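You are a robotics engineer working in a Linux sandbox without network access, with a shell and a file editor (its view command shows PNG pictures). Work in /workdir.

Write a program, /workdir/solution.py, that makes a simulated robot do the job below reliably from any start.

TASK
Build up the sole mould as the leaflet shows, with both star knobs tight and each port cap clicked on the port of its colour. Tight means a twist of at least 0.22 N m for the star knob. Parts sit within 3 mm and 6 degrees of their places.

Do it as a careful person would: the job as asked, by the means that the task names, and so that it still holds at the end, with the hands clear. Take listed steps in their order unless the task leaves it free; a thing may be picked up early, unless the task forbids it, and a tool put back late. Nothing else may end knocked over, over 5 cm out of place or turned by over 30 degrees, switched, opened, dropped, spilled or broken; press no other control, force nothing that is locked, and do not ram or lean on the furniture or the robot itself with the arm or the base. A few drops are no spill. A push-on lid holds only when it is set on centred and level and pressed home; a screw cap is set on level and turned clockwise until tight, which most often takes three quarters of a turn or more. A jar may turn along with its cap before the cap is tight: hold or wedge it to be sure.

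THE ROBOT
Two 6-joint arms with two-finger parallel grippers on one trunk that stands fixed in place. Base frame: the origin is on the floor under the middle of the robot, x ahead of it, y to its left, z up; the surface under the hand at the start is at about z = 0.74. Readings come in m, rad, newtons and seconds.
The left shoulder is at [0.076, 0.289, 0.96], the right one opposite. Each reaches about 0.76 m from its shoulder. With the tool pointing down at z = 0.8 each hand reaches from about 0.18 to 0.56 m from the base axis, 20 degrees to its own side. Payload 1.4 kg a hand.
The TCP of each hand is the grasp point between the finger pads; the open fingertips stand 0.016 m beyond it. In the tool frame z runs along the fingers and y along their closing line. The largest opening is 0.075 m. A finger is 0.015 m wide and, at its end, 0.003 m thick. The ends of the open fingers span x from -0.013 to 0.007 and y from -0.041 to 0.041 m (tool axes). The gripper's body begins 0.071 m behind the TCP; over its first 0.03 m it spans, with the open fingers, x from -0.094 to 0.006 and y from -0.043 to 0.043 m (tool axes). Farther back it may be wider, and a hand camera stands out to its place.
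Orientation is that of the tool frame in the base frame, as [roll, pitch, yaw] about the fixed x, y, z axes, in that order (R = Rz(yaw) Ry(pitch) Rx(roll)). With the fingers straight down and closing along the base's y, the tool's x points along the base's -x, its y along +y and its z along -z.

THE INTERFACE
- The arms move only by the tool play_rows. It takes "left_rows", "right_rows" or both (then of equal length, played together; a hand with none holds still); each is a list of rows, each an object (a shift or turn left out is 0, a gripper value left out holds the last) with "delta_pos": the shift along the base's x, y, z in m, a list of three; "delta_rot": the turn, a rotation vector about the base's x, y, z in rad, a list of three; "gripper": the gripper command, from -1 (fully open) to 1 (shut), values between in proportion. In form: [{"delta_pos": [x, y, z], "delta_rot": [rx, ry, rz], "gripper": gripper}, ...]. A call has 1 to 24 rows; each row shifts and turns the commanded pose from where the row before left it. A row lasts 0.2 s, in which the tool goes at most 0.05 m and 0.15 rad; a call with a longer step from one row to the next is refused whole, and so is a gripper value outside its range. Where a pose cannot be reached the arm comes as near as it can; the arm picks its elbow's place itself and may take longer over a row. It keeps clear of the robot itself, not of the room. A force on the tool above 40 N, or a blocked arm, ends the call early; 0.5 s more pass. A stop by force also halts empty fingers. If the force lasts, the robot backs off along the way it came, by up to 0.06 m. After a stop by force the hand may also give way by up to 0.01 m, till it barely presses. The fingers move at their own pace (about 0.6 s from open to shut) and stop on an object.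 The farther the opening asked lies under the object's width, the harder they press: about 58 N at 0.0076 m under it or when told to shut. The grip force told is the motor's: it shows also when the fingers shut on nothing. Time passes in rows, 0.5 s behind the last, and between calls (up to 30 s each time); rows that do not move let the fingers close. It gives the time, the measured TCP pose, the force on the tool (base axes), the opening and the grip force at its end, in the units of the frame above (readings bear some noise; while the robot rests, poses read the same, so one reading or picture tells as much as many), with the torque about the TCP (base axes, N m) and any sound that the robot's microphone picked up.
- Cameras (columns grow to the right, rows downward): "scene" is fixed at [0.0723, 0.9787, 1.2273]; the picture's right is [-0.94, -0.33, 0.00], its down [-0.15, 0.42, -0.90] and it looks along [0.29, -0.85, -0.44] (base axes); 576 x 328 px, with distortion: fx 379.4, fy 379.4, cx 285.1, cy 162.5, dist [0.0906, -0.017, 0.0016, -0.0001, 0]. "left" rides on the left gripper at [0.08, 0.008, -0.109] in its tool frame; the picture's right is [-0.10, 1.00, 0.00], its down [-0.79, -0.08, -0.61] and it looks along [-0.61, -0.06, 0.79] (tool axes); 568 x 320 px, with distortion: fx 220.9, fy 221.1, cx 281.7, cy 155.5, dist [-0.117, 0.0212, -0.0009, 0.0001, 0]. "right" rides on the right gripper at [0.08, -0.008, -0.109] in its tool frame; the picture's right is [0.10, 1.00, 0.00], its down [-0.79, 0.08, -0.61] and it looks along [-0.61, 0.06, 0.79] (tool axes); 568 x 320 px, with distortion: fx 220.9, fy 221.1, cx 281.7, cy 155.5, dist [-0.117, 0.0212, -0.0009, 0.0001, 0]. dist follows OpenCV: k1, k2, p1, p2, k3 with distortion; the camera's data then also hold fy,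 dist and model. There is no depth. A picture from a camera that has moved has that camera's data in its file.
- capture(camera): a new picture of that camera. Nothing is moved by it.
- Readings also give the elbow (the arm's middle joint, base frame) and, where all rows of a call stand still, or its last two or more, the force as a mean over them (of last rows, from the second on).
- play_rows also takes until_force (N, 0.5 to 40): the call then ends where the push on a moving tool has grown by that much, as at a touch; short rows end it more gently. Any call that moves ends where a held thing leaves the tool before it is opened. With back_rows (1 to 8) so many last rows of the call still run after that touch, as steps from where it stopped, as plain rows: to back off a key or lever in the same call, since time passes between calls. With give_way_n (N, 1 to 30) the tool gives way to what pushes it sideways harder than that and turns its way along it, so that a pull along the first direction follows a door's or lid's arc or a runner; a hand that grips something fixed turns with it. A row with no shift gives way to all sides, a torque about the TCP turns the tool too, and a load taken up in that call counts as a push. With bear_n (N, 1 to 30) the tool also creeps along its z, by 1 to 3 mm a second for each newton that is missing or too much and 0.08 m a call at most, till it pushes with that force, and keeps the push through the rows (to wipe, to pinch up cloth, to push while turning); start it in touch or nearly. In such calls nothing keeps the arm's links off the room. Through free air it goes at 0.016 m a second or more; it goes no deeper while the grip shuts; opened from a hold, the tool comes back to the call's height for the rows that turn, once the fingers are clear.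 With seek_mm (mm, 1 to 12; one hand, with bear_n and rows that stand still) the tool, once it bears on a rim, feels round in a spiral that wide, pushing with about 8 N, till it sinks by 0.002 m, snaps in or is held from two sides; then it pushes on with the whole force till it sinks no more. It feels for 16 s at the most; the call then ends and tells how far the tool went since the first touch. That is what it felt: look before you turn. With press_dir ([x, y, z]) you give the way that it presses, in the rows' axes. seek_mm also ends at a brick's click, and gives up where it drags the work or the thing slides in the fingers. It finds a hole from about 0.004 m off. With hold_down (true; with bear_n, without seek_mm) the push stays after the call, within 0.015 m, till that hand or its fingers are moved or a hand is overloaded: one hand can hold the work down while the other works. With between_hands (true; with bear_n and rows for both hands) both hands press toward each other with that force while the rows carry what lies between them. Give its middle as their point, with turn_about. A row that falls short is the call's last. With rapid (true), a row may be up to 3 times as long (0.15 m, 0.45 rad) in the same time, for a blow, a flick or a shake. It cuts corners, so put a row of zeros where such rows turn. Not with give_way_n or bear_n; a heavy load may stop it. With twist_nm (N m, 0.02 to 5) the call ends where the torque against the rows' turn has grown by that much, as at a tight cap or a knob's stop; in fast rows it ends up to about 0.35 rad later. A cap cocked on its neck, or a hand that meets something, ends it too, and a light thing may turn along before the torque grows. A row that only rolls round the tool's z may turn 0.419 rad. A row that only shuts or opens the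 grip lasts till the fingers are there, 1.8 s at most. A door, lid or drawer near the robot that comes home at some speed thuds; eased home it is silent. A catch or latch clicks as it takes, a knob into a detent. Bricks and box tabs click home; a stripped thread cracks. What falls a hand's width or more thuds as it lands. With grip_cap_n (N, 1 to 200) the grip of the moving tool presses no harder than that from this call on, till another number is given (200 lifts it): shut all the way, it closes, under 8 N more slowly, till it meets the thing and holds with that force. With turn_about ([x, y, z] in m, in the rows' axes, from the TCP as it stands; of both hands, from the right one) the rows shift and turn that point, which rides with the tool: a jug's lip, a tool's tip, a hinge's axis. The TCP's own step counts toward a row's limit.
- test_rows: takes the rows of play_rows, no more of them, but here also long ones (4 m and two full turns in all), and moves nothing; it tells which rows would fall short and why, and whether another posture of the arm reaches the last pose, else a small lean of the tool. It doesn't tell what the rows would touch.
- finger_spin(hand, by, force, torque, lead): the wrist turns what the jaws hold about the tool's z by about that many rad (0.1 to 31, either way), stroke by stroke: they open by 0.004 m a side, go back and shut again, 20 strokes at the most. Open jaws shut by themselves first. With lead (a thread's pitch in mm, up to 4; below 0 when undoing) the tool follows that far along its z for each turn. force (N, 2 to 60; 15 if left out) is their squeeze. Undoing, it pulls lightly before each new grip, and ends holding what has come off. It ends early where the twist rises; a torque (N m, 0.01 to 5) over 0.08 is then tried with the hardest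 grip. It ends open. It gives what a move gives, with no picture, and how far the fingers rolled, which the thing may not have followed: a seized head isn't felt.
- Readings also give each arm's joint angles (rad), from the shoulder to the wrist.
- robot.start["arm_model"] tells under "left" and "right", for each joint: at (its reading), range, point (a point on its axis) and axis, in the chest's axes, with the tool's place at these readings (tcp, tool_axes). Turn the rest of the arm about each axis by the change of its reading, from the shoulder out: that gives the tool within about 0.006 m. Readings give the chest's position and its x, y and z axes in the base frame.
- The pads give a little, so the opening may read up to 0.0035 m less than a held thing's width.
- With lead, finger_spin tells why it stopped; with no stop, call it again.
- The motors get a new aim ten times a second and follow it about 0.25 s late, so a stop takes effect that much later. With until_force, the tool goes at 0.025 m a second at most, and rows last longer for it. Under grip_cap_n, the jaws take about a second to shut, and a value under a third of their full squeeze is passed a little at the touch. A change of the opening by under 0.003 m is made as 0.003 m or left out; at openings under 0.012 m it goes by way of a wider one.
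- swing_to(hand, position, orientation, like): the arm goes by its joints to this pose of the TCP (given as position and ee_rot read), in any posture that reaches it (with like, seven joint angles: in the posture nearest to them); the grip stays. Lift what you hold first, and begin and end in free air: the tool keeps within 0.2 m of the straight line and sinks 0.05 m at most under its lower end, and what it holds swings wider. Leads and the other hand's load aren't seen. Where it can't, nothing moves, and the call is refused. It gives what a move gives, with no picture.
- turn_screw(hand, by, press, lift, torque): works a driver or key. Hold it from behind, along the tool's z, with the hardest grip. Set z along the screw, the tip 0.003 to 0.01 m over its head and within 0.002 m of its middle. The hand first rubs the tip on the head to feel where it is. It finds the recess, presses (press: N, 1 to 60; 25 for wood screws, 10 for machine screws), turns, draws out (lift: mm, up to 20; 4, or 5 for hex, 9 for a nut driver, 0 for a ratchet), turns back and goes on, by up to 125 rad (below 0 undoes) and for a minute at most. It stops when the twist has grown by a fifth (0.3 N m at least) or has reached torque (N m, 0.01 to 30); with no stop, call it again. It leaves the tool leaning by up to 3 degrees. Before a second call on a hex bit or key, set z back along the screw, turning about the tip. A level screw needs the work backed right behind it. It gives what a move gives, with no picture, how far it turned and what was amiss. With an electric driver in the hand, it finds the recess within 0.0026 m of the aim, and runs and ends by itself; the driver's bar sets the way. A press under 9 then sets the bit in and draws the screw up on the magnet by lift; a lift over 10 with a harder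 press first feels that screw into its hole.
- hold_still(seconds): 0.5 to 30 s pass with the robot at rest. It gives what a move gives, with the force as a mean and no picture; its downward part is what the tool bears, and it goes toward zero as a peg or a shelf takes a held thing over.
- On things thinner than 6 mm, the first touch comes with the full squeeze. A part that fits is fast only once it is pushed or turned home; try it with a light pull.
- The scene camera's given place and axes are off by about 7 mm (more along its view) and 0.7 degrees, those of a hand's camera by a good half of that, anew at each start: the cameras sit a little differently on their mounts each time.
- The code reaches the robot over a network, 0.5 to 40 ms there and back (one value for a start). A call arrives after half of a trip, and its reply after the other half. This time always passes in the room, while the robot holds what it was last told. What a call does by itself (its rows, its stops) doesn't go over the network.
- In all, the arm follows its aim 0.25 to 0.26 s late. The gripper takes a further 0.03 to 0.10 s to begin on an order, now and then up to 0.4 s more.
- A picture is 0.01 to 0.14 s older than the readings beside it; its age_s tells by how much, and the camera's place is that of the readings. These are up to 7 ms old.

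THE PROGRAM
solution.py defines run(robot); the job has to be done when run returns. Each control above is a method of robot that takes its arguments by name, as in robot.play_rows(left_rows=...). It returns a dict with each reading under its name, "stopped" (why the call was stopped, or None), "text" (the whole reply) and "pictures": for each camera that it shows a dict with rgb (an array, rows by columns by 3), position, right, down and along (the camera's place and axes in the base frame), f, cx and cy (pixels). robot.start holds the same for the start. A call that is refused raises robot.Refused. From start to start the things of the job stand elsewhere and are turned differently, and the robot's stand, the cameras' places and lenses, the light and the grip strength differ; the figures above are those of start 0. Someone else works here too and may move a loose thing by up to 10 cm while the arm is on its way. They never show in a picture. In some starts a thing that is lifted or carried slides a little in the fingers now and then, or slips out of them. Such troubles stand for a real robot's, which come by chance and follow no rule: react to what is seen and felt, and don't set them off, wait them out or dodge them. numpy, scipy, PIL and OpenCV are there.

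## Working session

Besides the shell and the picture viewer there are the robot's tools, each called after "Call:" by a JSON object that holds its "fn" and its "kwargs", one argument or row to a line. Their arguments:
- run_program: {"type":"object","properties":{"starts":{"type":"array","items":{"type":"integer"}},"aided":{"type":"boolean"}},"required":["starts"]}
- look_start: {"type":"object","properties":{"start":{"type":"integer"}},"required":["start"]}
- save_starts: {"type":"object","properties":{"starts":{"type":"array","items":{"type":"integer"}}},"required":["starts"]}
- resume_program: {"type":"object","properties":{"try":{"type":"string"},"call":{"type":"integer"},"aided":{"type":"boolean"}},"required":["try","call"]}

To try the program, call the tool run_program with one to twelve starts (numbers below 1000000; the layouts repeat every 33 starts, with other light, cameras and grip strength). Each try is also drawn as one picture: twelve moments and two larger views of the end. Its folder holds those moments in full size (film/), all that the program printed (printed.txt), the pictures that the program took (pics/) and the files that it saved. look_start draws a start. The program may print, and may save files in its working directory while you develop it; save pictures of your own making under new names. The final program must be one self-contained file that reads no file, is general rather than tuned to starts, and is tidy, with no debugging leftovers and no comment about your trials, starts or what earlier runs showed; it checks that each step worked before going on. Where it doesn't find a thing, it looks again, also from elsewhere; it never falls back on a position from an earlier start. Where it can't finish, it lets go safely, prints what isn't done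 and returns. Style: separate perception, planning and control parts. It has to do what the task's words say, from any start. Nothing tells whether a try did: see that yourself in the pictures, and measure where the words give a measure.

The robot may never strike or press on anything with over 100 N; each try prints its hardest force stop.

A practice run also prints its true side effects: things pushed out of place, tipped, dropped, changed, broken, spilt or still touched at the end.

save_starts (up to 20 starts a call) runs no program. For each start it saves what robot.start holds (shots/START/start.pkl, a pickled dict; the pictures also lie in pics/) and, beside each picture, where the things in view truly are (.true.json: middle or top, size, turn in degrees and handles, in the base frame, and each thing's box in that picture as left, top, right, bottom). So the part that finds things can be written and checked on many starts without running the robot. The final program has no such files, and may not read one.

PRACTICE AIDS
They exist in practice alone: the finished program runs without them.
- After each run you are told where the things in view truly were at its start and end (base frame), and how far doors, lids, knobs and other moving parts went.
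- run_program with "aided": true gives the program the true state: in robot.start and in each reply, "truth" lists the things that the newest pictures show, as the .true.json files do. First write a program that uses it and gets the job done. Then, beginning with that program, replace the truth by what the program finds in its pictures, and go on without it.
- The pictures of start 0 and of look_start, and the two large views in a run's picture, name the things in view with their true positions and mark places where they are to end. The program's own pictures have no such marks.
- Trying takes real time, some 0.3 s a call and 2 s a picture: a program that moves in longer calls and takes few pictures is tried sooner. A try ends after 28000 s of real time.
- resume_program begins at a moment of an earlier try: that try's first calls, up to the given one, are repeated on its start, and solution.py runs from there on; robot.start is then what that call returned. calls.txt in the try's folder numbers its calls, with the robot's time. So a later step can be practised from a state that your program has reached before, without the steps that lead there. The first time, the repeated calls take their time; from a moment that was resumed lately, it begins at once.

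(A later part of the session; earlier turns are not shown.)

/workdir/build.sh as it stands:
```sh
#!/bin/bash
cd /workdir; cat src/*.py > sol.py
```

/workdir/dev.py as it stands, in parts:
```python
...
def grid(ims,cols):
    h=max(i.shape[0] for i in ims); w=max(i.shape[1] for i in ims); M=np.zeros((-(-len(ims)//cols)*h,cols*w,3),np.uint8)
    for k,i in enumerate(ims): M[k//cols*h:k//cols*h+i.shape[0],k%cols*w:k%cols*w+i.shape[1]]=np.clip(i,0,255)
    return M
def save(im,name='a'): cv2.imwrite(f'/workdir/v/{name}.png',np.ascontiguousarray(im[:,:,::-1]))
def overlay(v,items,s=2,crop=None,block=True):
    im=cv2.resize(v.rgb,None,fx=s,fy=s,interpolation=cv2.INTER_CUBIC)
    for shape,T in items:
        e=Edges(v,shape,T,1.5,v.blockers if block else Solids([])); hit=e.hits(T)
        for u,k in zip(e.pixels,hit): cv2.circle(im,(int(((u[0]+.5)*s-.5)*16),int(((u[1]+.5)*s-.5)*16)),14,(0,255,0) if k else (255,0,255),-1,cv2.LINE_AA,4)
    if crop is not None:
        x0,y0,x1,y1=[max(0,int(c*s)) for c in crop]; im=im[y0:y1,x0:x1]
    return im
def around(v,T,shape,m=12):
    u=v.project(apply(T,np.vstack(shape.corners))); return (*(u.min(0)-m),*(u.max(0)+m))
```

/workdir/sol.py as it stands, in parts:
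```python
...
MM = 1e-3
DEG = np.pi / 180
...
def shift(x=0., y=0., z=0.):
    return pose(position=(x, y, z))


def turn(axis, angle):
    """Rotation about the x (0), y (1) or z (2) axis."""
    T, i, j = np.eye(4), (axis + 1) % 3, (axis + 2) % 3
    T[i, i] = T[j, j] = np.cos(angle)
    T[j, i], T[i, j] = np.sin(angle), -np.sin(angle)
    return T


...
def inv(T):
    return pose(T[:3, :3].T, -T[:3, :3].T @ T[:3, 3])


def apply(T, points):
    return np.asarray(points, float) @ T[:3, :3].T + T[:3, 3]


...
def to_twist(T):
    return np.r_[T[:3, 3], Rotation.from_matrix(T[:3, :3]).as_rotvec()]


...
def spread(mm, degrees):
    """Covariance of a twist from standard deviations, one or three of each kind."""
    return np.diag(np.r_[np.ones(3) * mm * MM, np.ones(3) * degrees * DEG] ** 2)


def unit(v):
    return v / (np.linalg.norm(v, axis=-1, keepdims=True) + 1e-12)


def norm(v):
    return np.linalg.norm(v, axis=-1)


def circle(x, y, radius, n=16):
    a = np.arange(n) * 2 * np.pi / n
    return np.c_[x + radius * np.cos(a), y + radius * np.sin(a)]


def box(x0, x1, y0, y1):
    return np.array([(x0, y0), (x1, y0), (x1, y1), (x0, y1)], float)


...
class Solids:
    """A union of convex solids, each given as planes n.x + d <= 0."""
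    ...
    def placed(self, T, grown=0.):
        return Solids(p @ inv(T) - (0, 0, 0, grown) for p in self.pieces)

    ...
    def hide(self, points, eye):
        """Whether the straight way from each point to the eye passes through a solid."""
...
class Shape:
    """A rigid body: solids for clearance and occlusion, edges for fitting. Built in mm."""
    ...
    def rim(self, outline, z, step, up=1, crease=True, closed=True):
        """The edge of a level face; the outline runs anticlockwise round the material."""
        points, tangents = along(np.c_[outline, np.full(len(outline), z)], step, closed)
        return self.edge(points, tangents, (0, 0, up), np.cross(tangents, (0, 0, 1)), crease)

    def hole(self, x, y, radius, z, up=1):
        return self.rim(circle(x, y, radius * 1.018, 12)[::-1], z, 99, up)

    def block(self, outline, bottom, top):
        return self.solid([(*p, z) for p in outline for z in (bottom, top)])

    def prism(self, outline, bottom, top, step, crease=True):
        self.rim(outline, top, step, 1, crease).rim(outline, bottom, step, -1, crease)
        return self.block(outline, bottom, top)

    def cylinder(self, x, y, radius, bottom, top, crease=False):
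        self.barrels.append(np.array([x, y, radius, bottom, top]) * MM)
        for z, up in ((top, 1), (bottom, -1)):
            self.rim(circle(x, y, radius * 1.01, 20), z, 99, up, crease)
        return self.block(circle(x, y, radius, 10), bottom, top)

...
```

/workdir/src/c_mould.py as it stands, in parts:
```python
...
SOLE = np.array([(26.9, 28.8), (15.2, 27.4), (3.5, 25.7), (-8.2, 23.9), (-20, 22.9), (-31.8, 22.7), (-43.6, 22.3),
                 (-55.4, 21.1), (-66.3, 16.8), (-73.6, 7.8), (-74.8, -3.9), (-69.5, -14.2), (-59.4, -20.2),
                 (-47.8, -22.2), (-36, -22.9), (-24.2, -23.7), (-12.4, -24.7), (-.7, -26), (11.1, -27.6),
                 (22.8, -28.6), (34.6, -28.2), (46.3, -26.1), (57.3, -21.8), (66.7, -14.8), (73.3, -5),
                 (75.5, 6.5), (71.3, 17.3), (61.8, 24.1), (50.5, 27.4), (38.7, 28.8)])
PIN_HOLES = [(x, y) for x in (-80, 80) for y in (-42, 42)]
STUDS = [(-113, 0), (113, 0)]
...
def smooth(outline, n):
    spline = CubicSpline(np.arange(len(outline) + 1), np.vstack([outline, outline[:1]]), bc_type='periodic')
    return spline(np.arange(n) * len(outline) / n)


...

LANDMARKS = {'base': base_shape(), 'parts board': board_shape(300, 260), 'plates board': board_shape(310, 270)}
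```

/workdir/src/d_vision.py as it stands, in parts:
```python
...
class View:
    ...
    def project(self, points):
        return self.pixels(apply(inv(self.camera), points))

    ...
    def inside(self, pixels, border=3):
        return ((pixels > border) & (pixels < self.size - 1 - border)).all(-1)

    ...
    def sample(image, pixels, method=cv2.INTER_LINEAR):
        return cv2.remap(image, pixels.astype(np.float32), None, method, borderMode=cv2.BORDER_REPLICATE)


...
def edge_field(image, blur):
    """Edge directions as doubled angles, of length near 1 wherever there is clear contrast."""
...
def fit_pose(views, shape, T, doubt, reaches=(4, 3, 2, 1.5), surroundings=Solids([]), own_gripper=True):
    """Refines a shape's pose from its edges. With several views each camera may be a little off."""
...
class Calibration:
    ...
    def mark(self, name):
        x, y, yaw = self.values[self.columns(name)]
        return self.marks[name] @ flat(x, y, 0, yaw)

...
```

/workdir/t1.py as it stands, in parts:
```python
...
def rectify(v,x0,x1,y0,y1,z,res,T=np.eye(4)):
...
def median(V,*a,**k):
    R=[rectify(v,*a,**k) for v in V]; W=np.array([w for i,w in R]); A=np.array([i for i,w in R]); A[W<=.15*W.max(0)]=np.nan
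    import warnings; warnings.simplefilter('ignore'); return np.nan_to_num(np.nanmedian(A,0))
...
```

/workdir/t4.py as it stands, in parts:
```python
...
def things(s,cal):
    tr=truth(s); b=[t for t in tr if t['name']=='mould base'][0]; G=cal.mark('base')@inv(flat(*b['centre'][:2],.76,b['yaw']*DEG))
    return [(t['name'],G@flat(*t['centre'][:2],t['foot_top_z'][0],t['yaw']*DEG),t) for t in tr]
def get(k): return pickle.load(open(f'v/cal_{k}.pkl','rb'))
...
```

View /workdir/v/a.png

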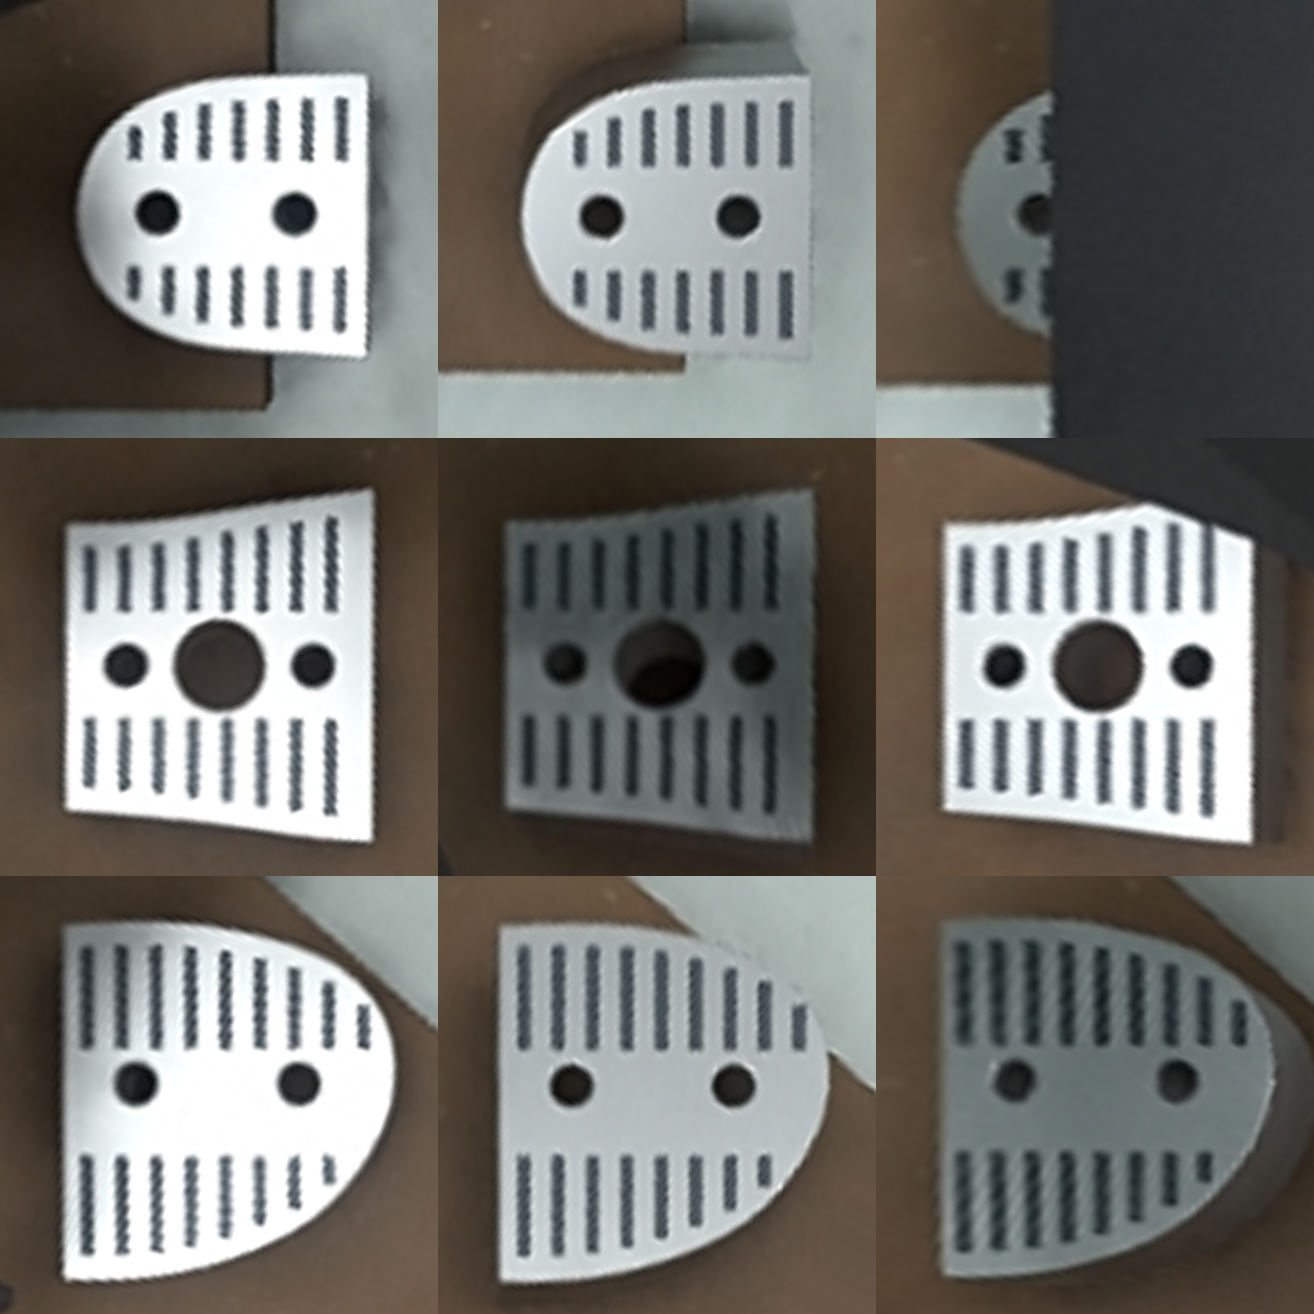

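```bash
cd /workdir; python - <<'E'
from t4 import *
cal,V=get(15); rows=[]
for n,T,t in things(15,cal):
    if 'ring' in n: rows.append(median(V,-.14,.14,-.034,.034,.024,.0002,T))
    if 'plate' in n:
        rows.append(median(V,-.14,.14,-.06,.06,.021,.0002,T))
        P=T
im=np.vstack(rows); save(im)
for z in np.arange(.015,.045,.001):
    W=[v for v in V if rectify(v,-.1,.1,-.04,.04,z,.01,P)[1].mean()>4]
    R=[rectify(v,-.13,.13,-.058,.058,z,.001,P) for v in W]; 
    G=[(edge_field(i,.7)*(cv2.erode((w>0).astype(np.uint8),np.ones((5,5)))>0)[...,None]) for i,w in R]; S=(np.mean(G,0)**2).sum(2); print(round(z*1e3),round(S.mean()*1e3,1),round(S[45:70,90:160].mean()*1e3,1),end=' | ')
E
```

```text
bash:  2697 Killed                     python - <<'E'
from t4 import *
cal,V=get(15); rows=[]
for n,T,t in things(15,cal):
    if 'ring' in n: rows.append(median(V,-.14,.14,-.034,.034,.024,.0002,T))
    if 'plate' in n:
        rows.append(median(V,-.14,.14,-.06,.06,.021,.0002,T))
        P=T
im=np.vstack(rows); save(im)
for z in np.arange(.015,.045,.001):
    W=[v for v in V if rectify(v,-.1,.1,-.04,.04,z,.01,P)[1].mean()>4]
    R=[rectify(v,-.13,.13,-.058,.058,z,.001,P) for v in W]; 
    G=[(edge_field(i,.7)*(cv2.erode((w>0).astype(np.uint8),np.ones((5,5)))>0)[...,None]) for i,w in R]; S=(np.mean(G,0)**2).sum(2); print(round(z*1e3),round(S.mean()*1e3,1),round(S[45:70,90:160].mean()*1e3,1),end=' | ')
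E
```

View /workdir/v/a.png

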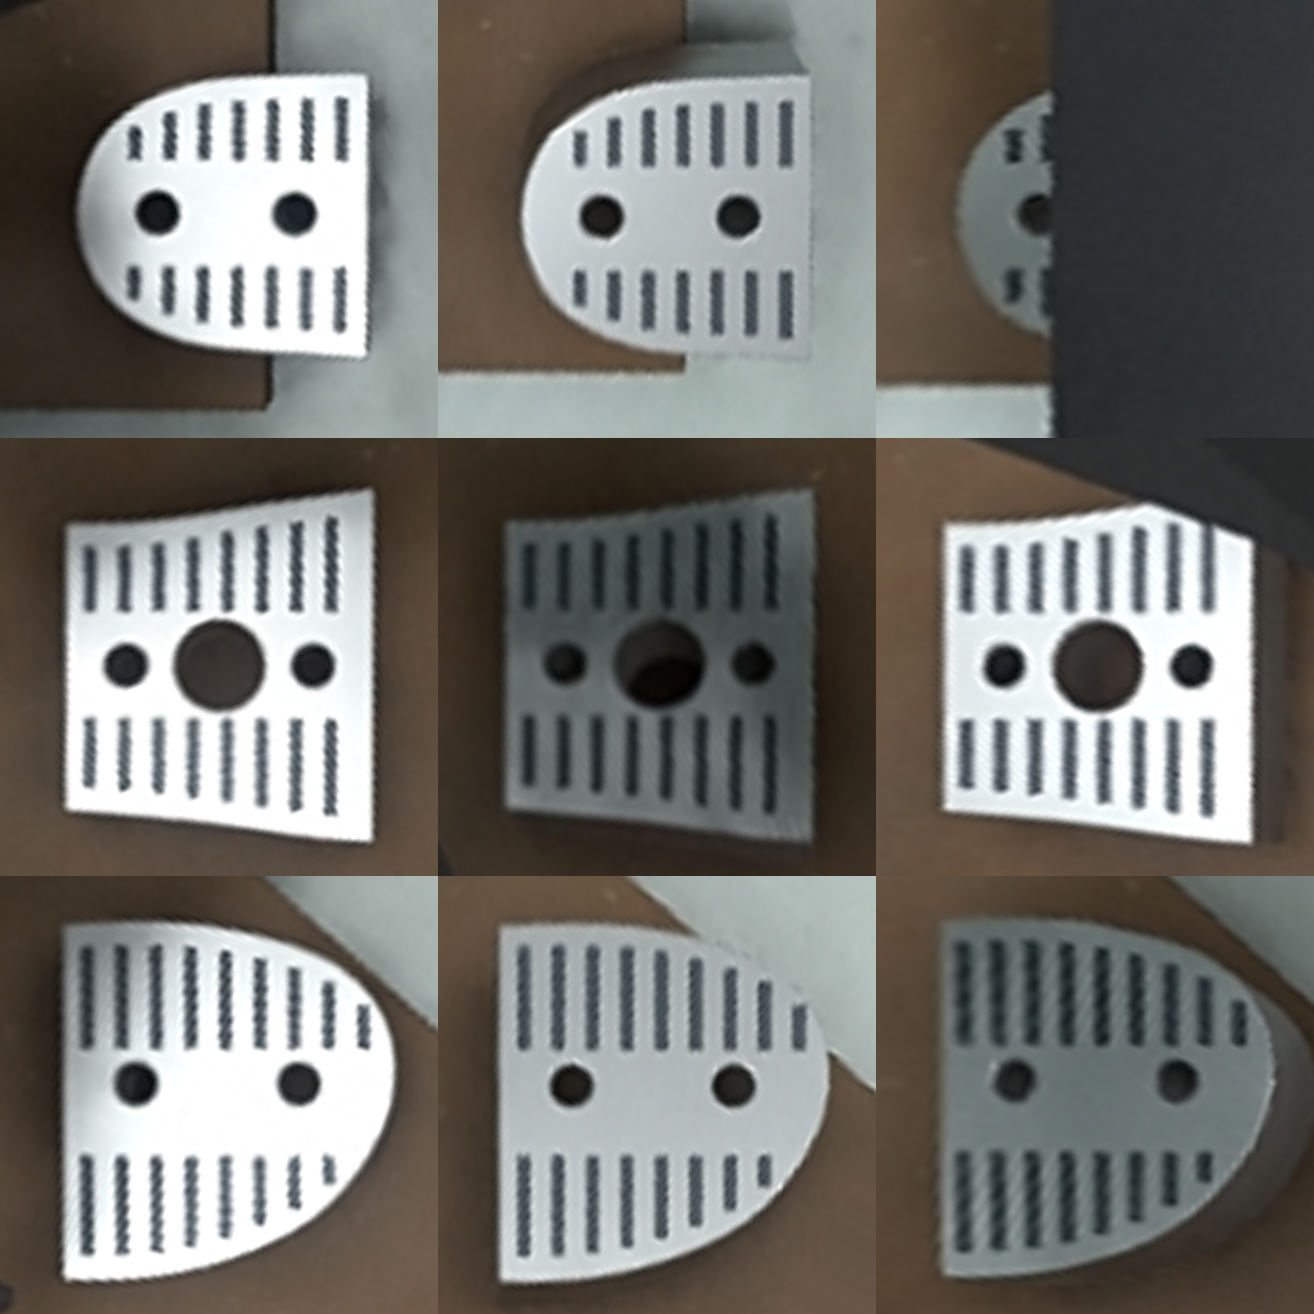

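```bash
cd /workdir; cat >> t4.py <<'E'
def best(V,T,r,z,n): return sorted(V,key=lambda v:-rectify(v,-r,r,-r/3,r/3,z,r/10,T)[1].sum())[:n]
E
python - <<'E'
from t4 import *
cal,V=get(15); rows=[]
for n,T,t in things(15,cal):
    if 'ring' in n: rows.append(median(best(V,T,.1,.024,9),-.14,.14,-.034,.034,.024,.00025,T))
    if 'plate' in n: P=T
W=best(V,P,.12,.02,12); sc=[]
for z in np.arange(.012,.046,.001):
    R=[rectify(v,-.13,.13,-.058,.058,z,.001,P) for v in W]; 
    G=[(edge_field(i,.7)*(cv2.erode((w>0).astype(np.uint8),np.ones((5,5)))>0)[...,None]) for i,w in R]; S=(np.mean(G,0)**2).sum(2); print(round(z*1e3),round(S.mean()*1e3,1),round(S[45:70,90:160].mean()*1e3,1),end=' | '); sc.append((S.mean(),z))
rows.append(median(W,-.14,.14,-.06,.06,max(sc)[1],.00025,P)); rows.append(median(W,-.14,.14,-.02,.02,.043,.00025,P))
save(np.vstack(rows))
E
```

```text
12 54.0 143.2 | 13 57.3 151.2 | 14 57.6 156.8 | 15 54.0 158.4 | 16 48.4 156.2 | 17 42.6 151.4 | 18 37.6 141.6 | 19 33.4 128.9 | 20 29.9 115.2 | 21 27.2 101.0 | 22 25.3 88.6 | 23 23.8 79.5 | 24 22.6 72.2 | 25 21.6 67.2 | 26 20.7 64.4 | 27 19.9 62.9 | 28 19.2 61.8 | 29 18.7 61.4 | 30 18.3 61.9 | 31 18.0 61.6 | 32 17.6 61.8 | 33 17.4 65.5 | 34 17.3 71.1 | 35 17.2 79.7 | 36 17.4 93.0 | 37 17.7 108.6 | 38 18.0 122.6 | 39 18.3 135.7 | 40 18.3 144.0 | 41 18.0 145.8 | 42 17.4 141.4 | 43 16.5 132.2 | 44 15.7 121.3 | 45 14.8 107.5 | [ WARN:0@10.698] global loadsave.cpp:1063 imwrite_ Unsupported depth image for selected encoder is fallbacked to CV_8U.
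```

View /workdir/v/a.png

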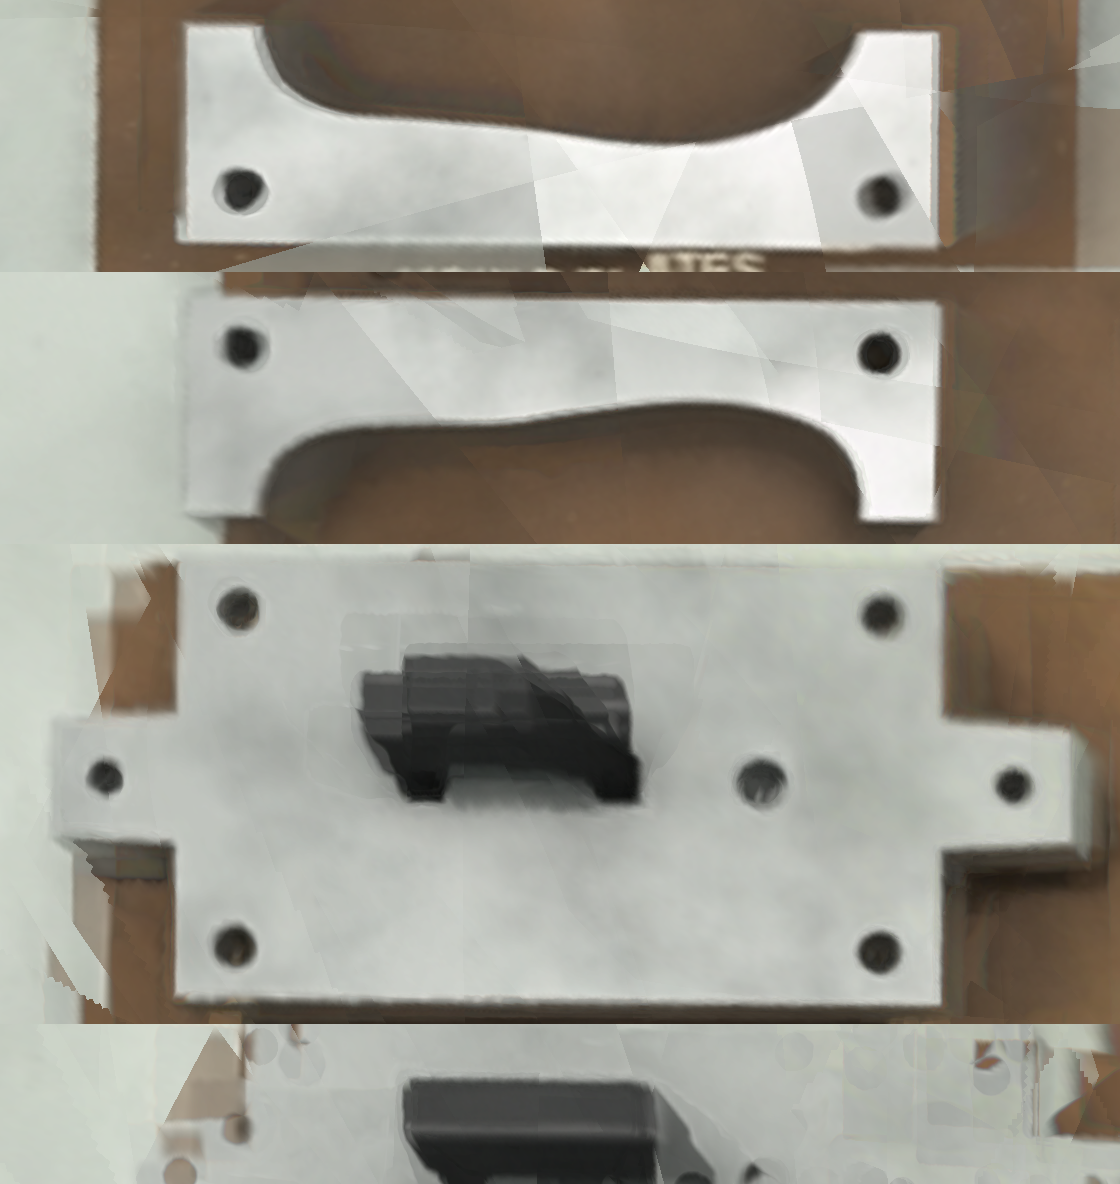

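```bash
cd /workdir; cat >> t4.py <<'E'
def crop(v,X,r,n=200):
    """virtual upright camera aimed at X, half-size r"""
    e=v.camera[:3,3]; z=unit(X-e); x=unit(np.cross(z,(0,0,1.001))); y=np.cross(z,x); a=(np.arange(n)+.5)/n*2*r-r
    P=X+a[None,:,None]*x+a[:,None,None]*y; uv=v.project(P); im=v.sample(v.rgb,uv,cv2.INTER_CUBIC)
    cv2.putText(im,'%d %d'%(np.degrees(np.arccos(-z[2])),norm(X-e)*1e3),(2,12),0,.4,(255,255,0),1); return im
def sees(v,X,r=.012):
    P=X+np.array([[0,0,0],[r,0,0],[-r,0,0],[0,r,0],[0,-r,0]]); u=v.project(P)
    return v.inside(u).all() and not v.blockers.hide(P,v.camera[:3,3]).any() and (apply(inv(v.camera),P)[:,2]>.05).all()
def crops(V,X,r,k=6,n=200):
    W=[v for v in V if sees(v,X,r*.6)]; W.sort(key=lambda v:norm(v.camera[:3,3]-X)*(1.6-np.sin(np.arccos(unit(v.camera[:3,3]-X)[2]))))
    return ([crop(v,X,r,n) for v in W[:k]]+[np.zeros((n,n,3))]*k)[:k]
E
python - <<'E' 2>/dev/null
from t4 import *
ims=[]
cal,V=get(0); B=cal.mark('base')
for p,r in(((-118,-56,10),20),((-113,0,30),32),((-51,0,4),20)): ims+=crops(V,apply(B,np.array(p)*MM),r*MM,4)
for n,T,t in things(0,cal):
    if n in('vent plug','star knob','sprue bush') or n=='clamp collar' and T[2,3]>.745: ims+=crops(V,apply(T,(0,0,t['size'][2]/2)),.022,4)
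    if n=='core plate': ims+=crops(V,apply(T,(-.01,0,.025)),.045,4)
for s,name in((17,'sprue bush'),(6,'sprue bush'),(26,'sprue bush'),(17,'star knob'),(26,'star knob'),(23,'vent plug')):
    cal,V=get(s)
    for n,T,t in things(s,cal):
        if n==name: ims+=crops(V,np.r_[T[:2,3],t['centre'][2]],.022,4); break
save(grid(ims,8))
E
```

```text
(no output)
```

View /workdir/v/a.png

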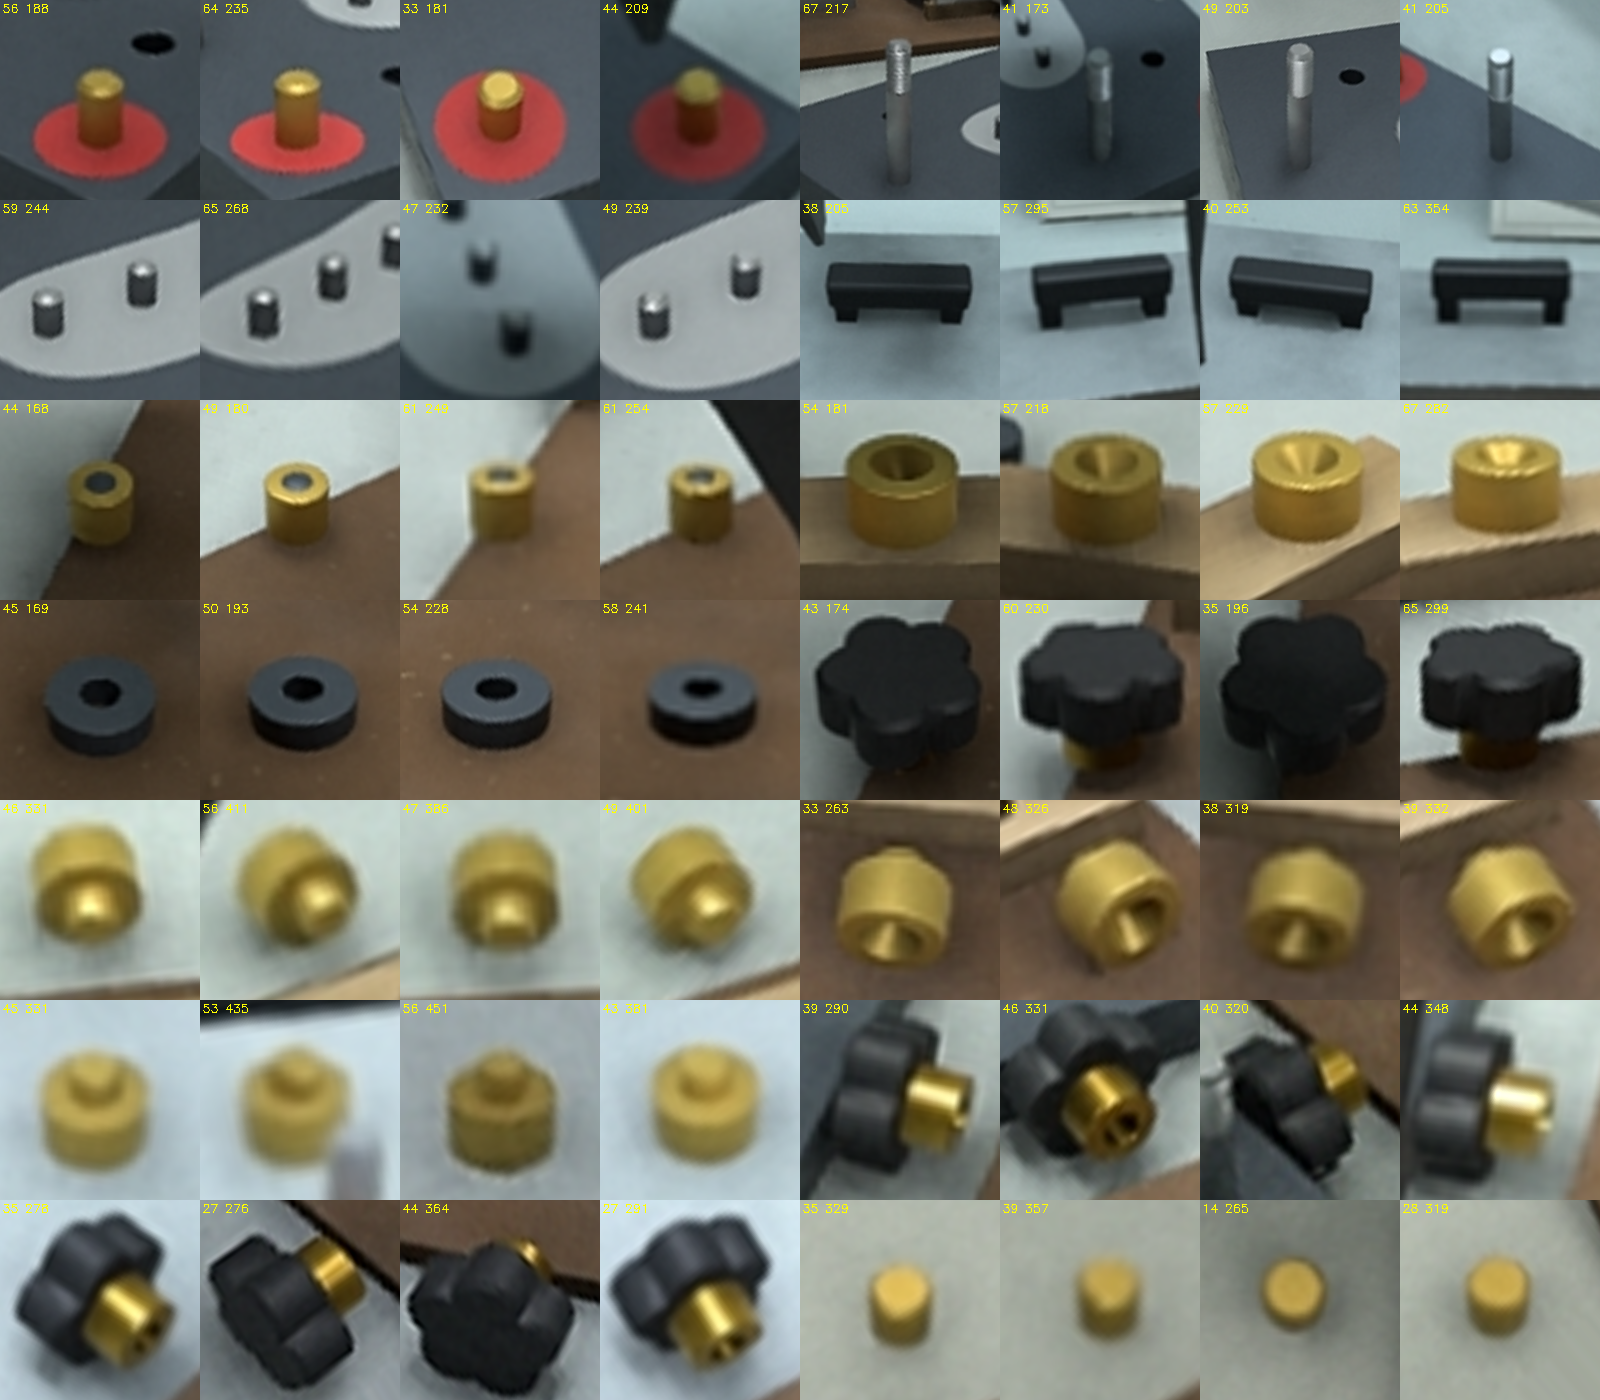

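```bash
cd /workdir; python - <<'E'
s=open('src/c_mould.py').read()
a=s.index('LANDMARKS =')
s=s[:a]+'''def sole_side(side, n=400):
    """One long side of the sole's outline, from heel to toe."""
    points = smooth(SOLE, n)
    points = np.roll(points, -points[:, 0].argmin(), 0)
    tip = points[:, 0].argmax()
    return points[:tip + 1] if side < 0 else np.vstack([points[tip:], points[:1]])[::-1]


def resampled(line, step):
    lengths = np.r_[0, np.cumsum(norm(np.diff(line, axis=0)))]
    at = np.linspace(0, lengths[-1], max(2, round(lengths[-1] / step) + 1))
    return np.c_[np.interp(at, lengths, line[:, 0]), np.interp(at, lengths, line[:, 1])]


def insert_shape(x0, x1, holes):
    """The piece of the sole between two cuts, centred between them."""
    sides = [sole_side(side) for side in (-1, 1)]
    sides = [np.c_[x, np.interp(x, *s.T)] for s in sides for x in [np.linspace(max(x0, s[0, 0]), min(x1, s[-1, 0]), 300)]]
    middle = np.array([(x0 + x1) / 2, 0])
    fine, coarse = (np.vstack([resampled(sides[0], step), resampled(sides[1], step)[::-1]]) - middle for step in (3, 14))
    fine = fine[norm(fine - np.roll(fine, 1, 0)) > .1]
    shape = Shape().rim(fine, 12, 3).rim(fine, 0, 3, -1).block(coarse, 0, 12)
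    for x, y, radius in holes:
        shape.hole(x - middle[0], y, radius, 12).hole(x - middle[0], y, radius, 0, -1)
    return shape


def ring_shape(side):
    """The side ring on the base's -y or +y side; its origin lies midway between its holes."""
    points = smooth(SOLE, 400)
    points += .3 * unit(np.roll(points, -1, 0) - np.roll(points, 1, 0))[:, ::-1] * (1, -1)
    points = np.roll(points, -np.argmax(points[:, 1] * side < 0), 0)
    curve = resampled(points[points[:, 1] * side > .25], 4)[::-1]
    outline = np.vstack([curve, np.array([(95, .25), (95, 55), (-95, 55), (-95, .25)]) * side]) - (0, 42 * side)
    shape = Shape().rim(outline, 24, 4).rim(outline, 0, 8, -1)
    steps = np.vstack([(-95 * side, .25 * side), resampled(curve, 16), (95 * side, .25 * side)]) - (0, 42 * side)
    for a, b in zip(steps, steps[1:]):
        shape.block([a, b, (b[0], 13 * side), (a[0], 13 * side)], 0, 24)
    for x in (-80, 80):
        shape.hole(x, 0, 5.4, 24)
    return shape


def plate_shape():
    """The core plate; its origin is the middle of the face that rests on the rings."""
    half = np.array([(95, -55), (95, -15), (127, -15), (127, 15), (95, 15), (95, 55)])
    shape = Shape().rim(np.vstack([half, -half]), 8, 6).rim(np.vstack([half, -half]), 0, 12, -1)
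    shape.block(box(-95, 95, -55, 55), 0, 8).block(box(-127, 127, -15, 15), 0, 8).block(SOLE[::3] * .9, -6, 0)
    for x, y, radius in [(*p, 5.4) for p in PIN_HOLES] + [(*p, 4.5) for p in STUDS] + [(50, 0, 6.3)]:
        shape.hole(x, y, radius, 8)
    shape.prism(box(-40, 20, -6, 6), 22, 36, 4, crease=False)
    return shape.block(box(-39, -29, -5, 5), 8, 22).block(box(9, 19, -5, 5), 8, 22)


def knob_shape():
    shape, arc = Shape().cylinder(0, 0, 8.5, 0, 12), np.linspace(-80, 80, 6) * DEG
    centres = circle(0, 0, 10, 5)
    outline = np.array([c + 8 * np.array([np.cos(k * 72 * DEG + a), np.sin(k * 72 * DEG + a)])
                        for k, c in enumerate(centres) for a in arc])
    shape.rim(outline, 25, 99, 1, False).rim(outline, 12, 99, -1, False)
    for centre in centres:
        shape.barrels.append(np.r_[centre, 8, 12, 25] * MM)
        shape.block(circle(*centre, 8, 8), 12, 25)
    return shape.block(centres, 12, 25).hole(0, 0, 4, 0, -1)


SHAPES = {
    'heel': insert_shape(-76.5, -28.5, [(-62, 0, 3.4), (-40, 0, 3.4)]),
    'waist': insert_shape(-27.5, 21.5, [(-18, 0, 3.4), (-3, 0, 7.3), (12, 0, 3.4)]),
    'toe': insert_shape(22.5, 76.5, [(34, 3, 3.4), (60, 3, 3.4)]),
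    'vent': Shape().cylinder(0, 0, 7, 1, 13.5).rim(circle(0, 0, 3.5, 8), 13.5, 99),
    'pin': Shape().cylinder(0, 0, 5, 1.5, 56.5),
    'outer ring': ring_shape(-1),
    'inner ring': ring_shape(1),
    'plate': plate_shape(),
    'sprue': Shape().cylinder(0, 0, 6, .5, 8).cylinder(0, 0, 12, 8, 22).hole(0, 0, 7, 22),
    'collar': Shape().cylinder(0, 0, 12, 0, 8).hole(0, 0, 4.5, 8).hole(0, 0, 4.5, 0, -1),
    'knob': knob_shape(),
    'cap': Shape().cylinder(0, 0, 9, 0, 24).hole(0, 0, 4.5, 0, -1),
}
'''+s[a:]
open('src/c_mould.py','w').write(s)
E
./build.sh; cat > t5.py <<'E'
from t4 import *
NM={'heel insert':('heel',shift()),'waist insert':('waist',shift()),'toe insert':('toe',shift()),'vent plug':('vent',shift()),'guide pin':('pin',shift()),'outer side ring':('outer ring',shift(0,-.0145)),
'inner side ring':('inner ring',shift(0,.0145)),'core plate':('plate',shift(0,0,.006)),'sprue bush':('sprue',shift()),'clamp collar':('collar',shift()),'star knob':('knob',shift())}
def instances(names,starts=(0,5,15,18,2,6,17,23,26,29,31,32),nv=8):
    I={n:[] for n in names}
    for s in starts:
        cal,V=get(s); tt=[(NM[n][0],T@NM[n][1],t) for n,T,t in things(s,cal) if n in NM]
        for k,T,t in tt:
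            if k not in names or t['tilt']>2: continue
            X=apply(T,np.vstack(SHAPES[k].corners).mean(0)); W=sorted([v for v in V if sees(v,X)],key=lambda v:norm(v.camera[:3,3]-X))[:nv]
            others=Solids([])
            for k2,T2,_ in tt:
                if T2 is not T and norm(T2[:3,3]-T[:3,3])<.15: others+=SHAPES[k2].solids.placed(T2,.001)
            fs=[fit_pose(W,SHAPES[k],T@turn(2,a*DEG),spread(np.array([2,2,.1]),np.array([.05,.05,2])),(5,4,3,2,1.5),others) for a in (range(0,72,9) if k=='knob' else [0])]
            f=max(fs,key=lambda f:f.hits); I[k].append((W,f.pose,others,s,to_twist(inv(T)@f.pose)*[1e3,1e3,1e3,57,57,57],f.hits/max(1,f.edges)))
    return I
def local(L,k,fix=spread(np.array([.6,.6,.1]),np.array([.05,.05,.3]))):
    return [([v],fit_pose([v],SHAPES[k],T,fix,(2,1.5),o).pose) for W,T,o,*_ in L for v in W]
E
python - <<'E' 2>/dev/null
from t5 import *
I=instances(list(SHAPES),(0,5,15,18)); ims=[]
for k,L in I.items():
    if not L: continue
    print(k,[(l[3],l[4][[0,1,5]].round(1).tolist(),round(float(l[5]),2)) for l in L[:4]])
    W,T=L[0][:2]
    for v in W[:2]:
        im=overlay(v,[(SHAPES[k],T)],5,around(v,T,SHAPES[k],5)); sc=min(400/im.shape[1],260/im.shape[0]); ims.append(cv2.resize(im,None,fx=sc,fy=sc,interpolation=cv2.INTER_AREA))
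save(grid(ims,4))
E
```

```text
heel [(0, [0.2, 0.1, -0.2], 0.75), (5, [1.5, 1.4, 0.2], 0.83), (15, [-0.9, 0.6, 0.4], 0.83), (18, [-1.6, 1.2, 0.3], 0.89)]
waist [(0, [0.6, -0.9, -0.2], 0.86), (5, [0.6, 1.7, 0.3], 0.82), (15, [0.4, 0.2, 0.1], 0.84), (18, [-2.4, -0.2, -0.1], 0.87)]
toe [(0, [2.0, -0.8, -0.1], 0.88), (5, [1.1, 2.3, -0.2], 0.82), (15, [1.1, -0.2, 0.3], 0.81), (18, [3.5, 0.7, 0.7], 0.86)]
vent [(0, [-0.2, 1.2, 0.0], 0.69), (5, [0.5, 0.9, 0.0], 0.63), (15, [0.1, -0.3, -0.0], 0.59), (18, [-0.0, -2.1, -0.0], 0.69)]
pin [(0, [0.3, -0.7, -0.0], 0.63), (0, [0.6, -0.7, 0.0], 0.59), (0, [0.9, -0.8, -0.0], 0.62), (0, [1.0, -0.6, 0.0], 0.53)]
outer ring [(0, [0.1, 1.2, 0.2], 0.73), (5, [1.2, -2.4, 0.2], 0.85), (15, [2.0, 0.6, -0.5], 0.84), (18, [1.9, -1.5, 0.0], 0.82)]
inner ring [(0, [0.7, -1.1, -0.0], 0.69), (5, [0.1, -3.4, 0.3], 0.7), (15, [0.0, 0.3, -0.5], 0.8), (18, [1.2, -2.2, 0.0], 0.83)]
plate [(0, [-0.6, 0.7, 0.1], 0.87), (5, [-1.3, -1.8, 0.2], 0.72), (15, [-0.0, 0.5, -0.5], 0.88), (18, [0.1, -1.6, -0.1], 0.87)]
sprue [(0, [1.0, -1.1, -0.0], 0.81), (5, [-0.6, -1.8, 0.0], 0.73), (18, [0.5, 2.5, -0.0], 0.73)]
collar [(0, [0.7, -1.1, -0.0], 0.84), (0, [0.5, -1.4, -0.0], 0.82), (5, [1.9, 0.8, 0.0], 0.9), (15, [-0.2, -0.1, -0.0], 0.68)]
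knob [(0, [-0.2, 1.1, 70.7], 0.67), (5, [-0.9, 0.2, 0.4], 0.61), (15, [-0.6, 0.2, 68.7], 0.59), (18, [1.1, 0.3, 1.4], 0.65)]
```

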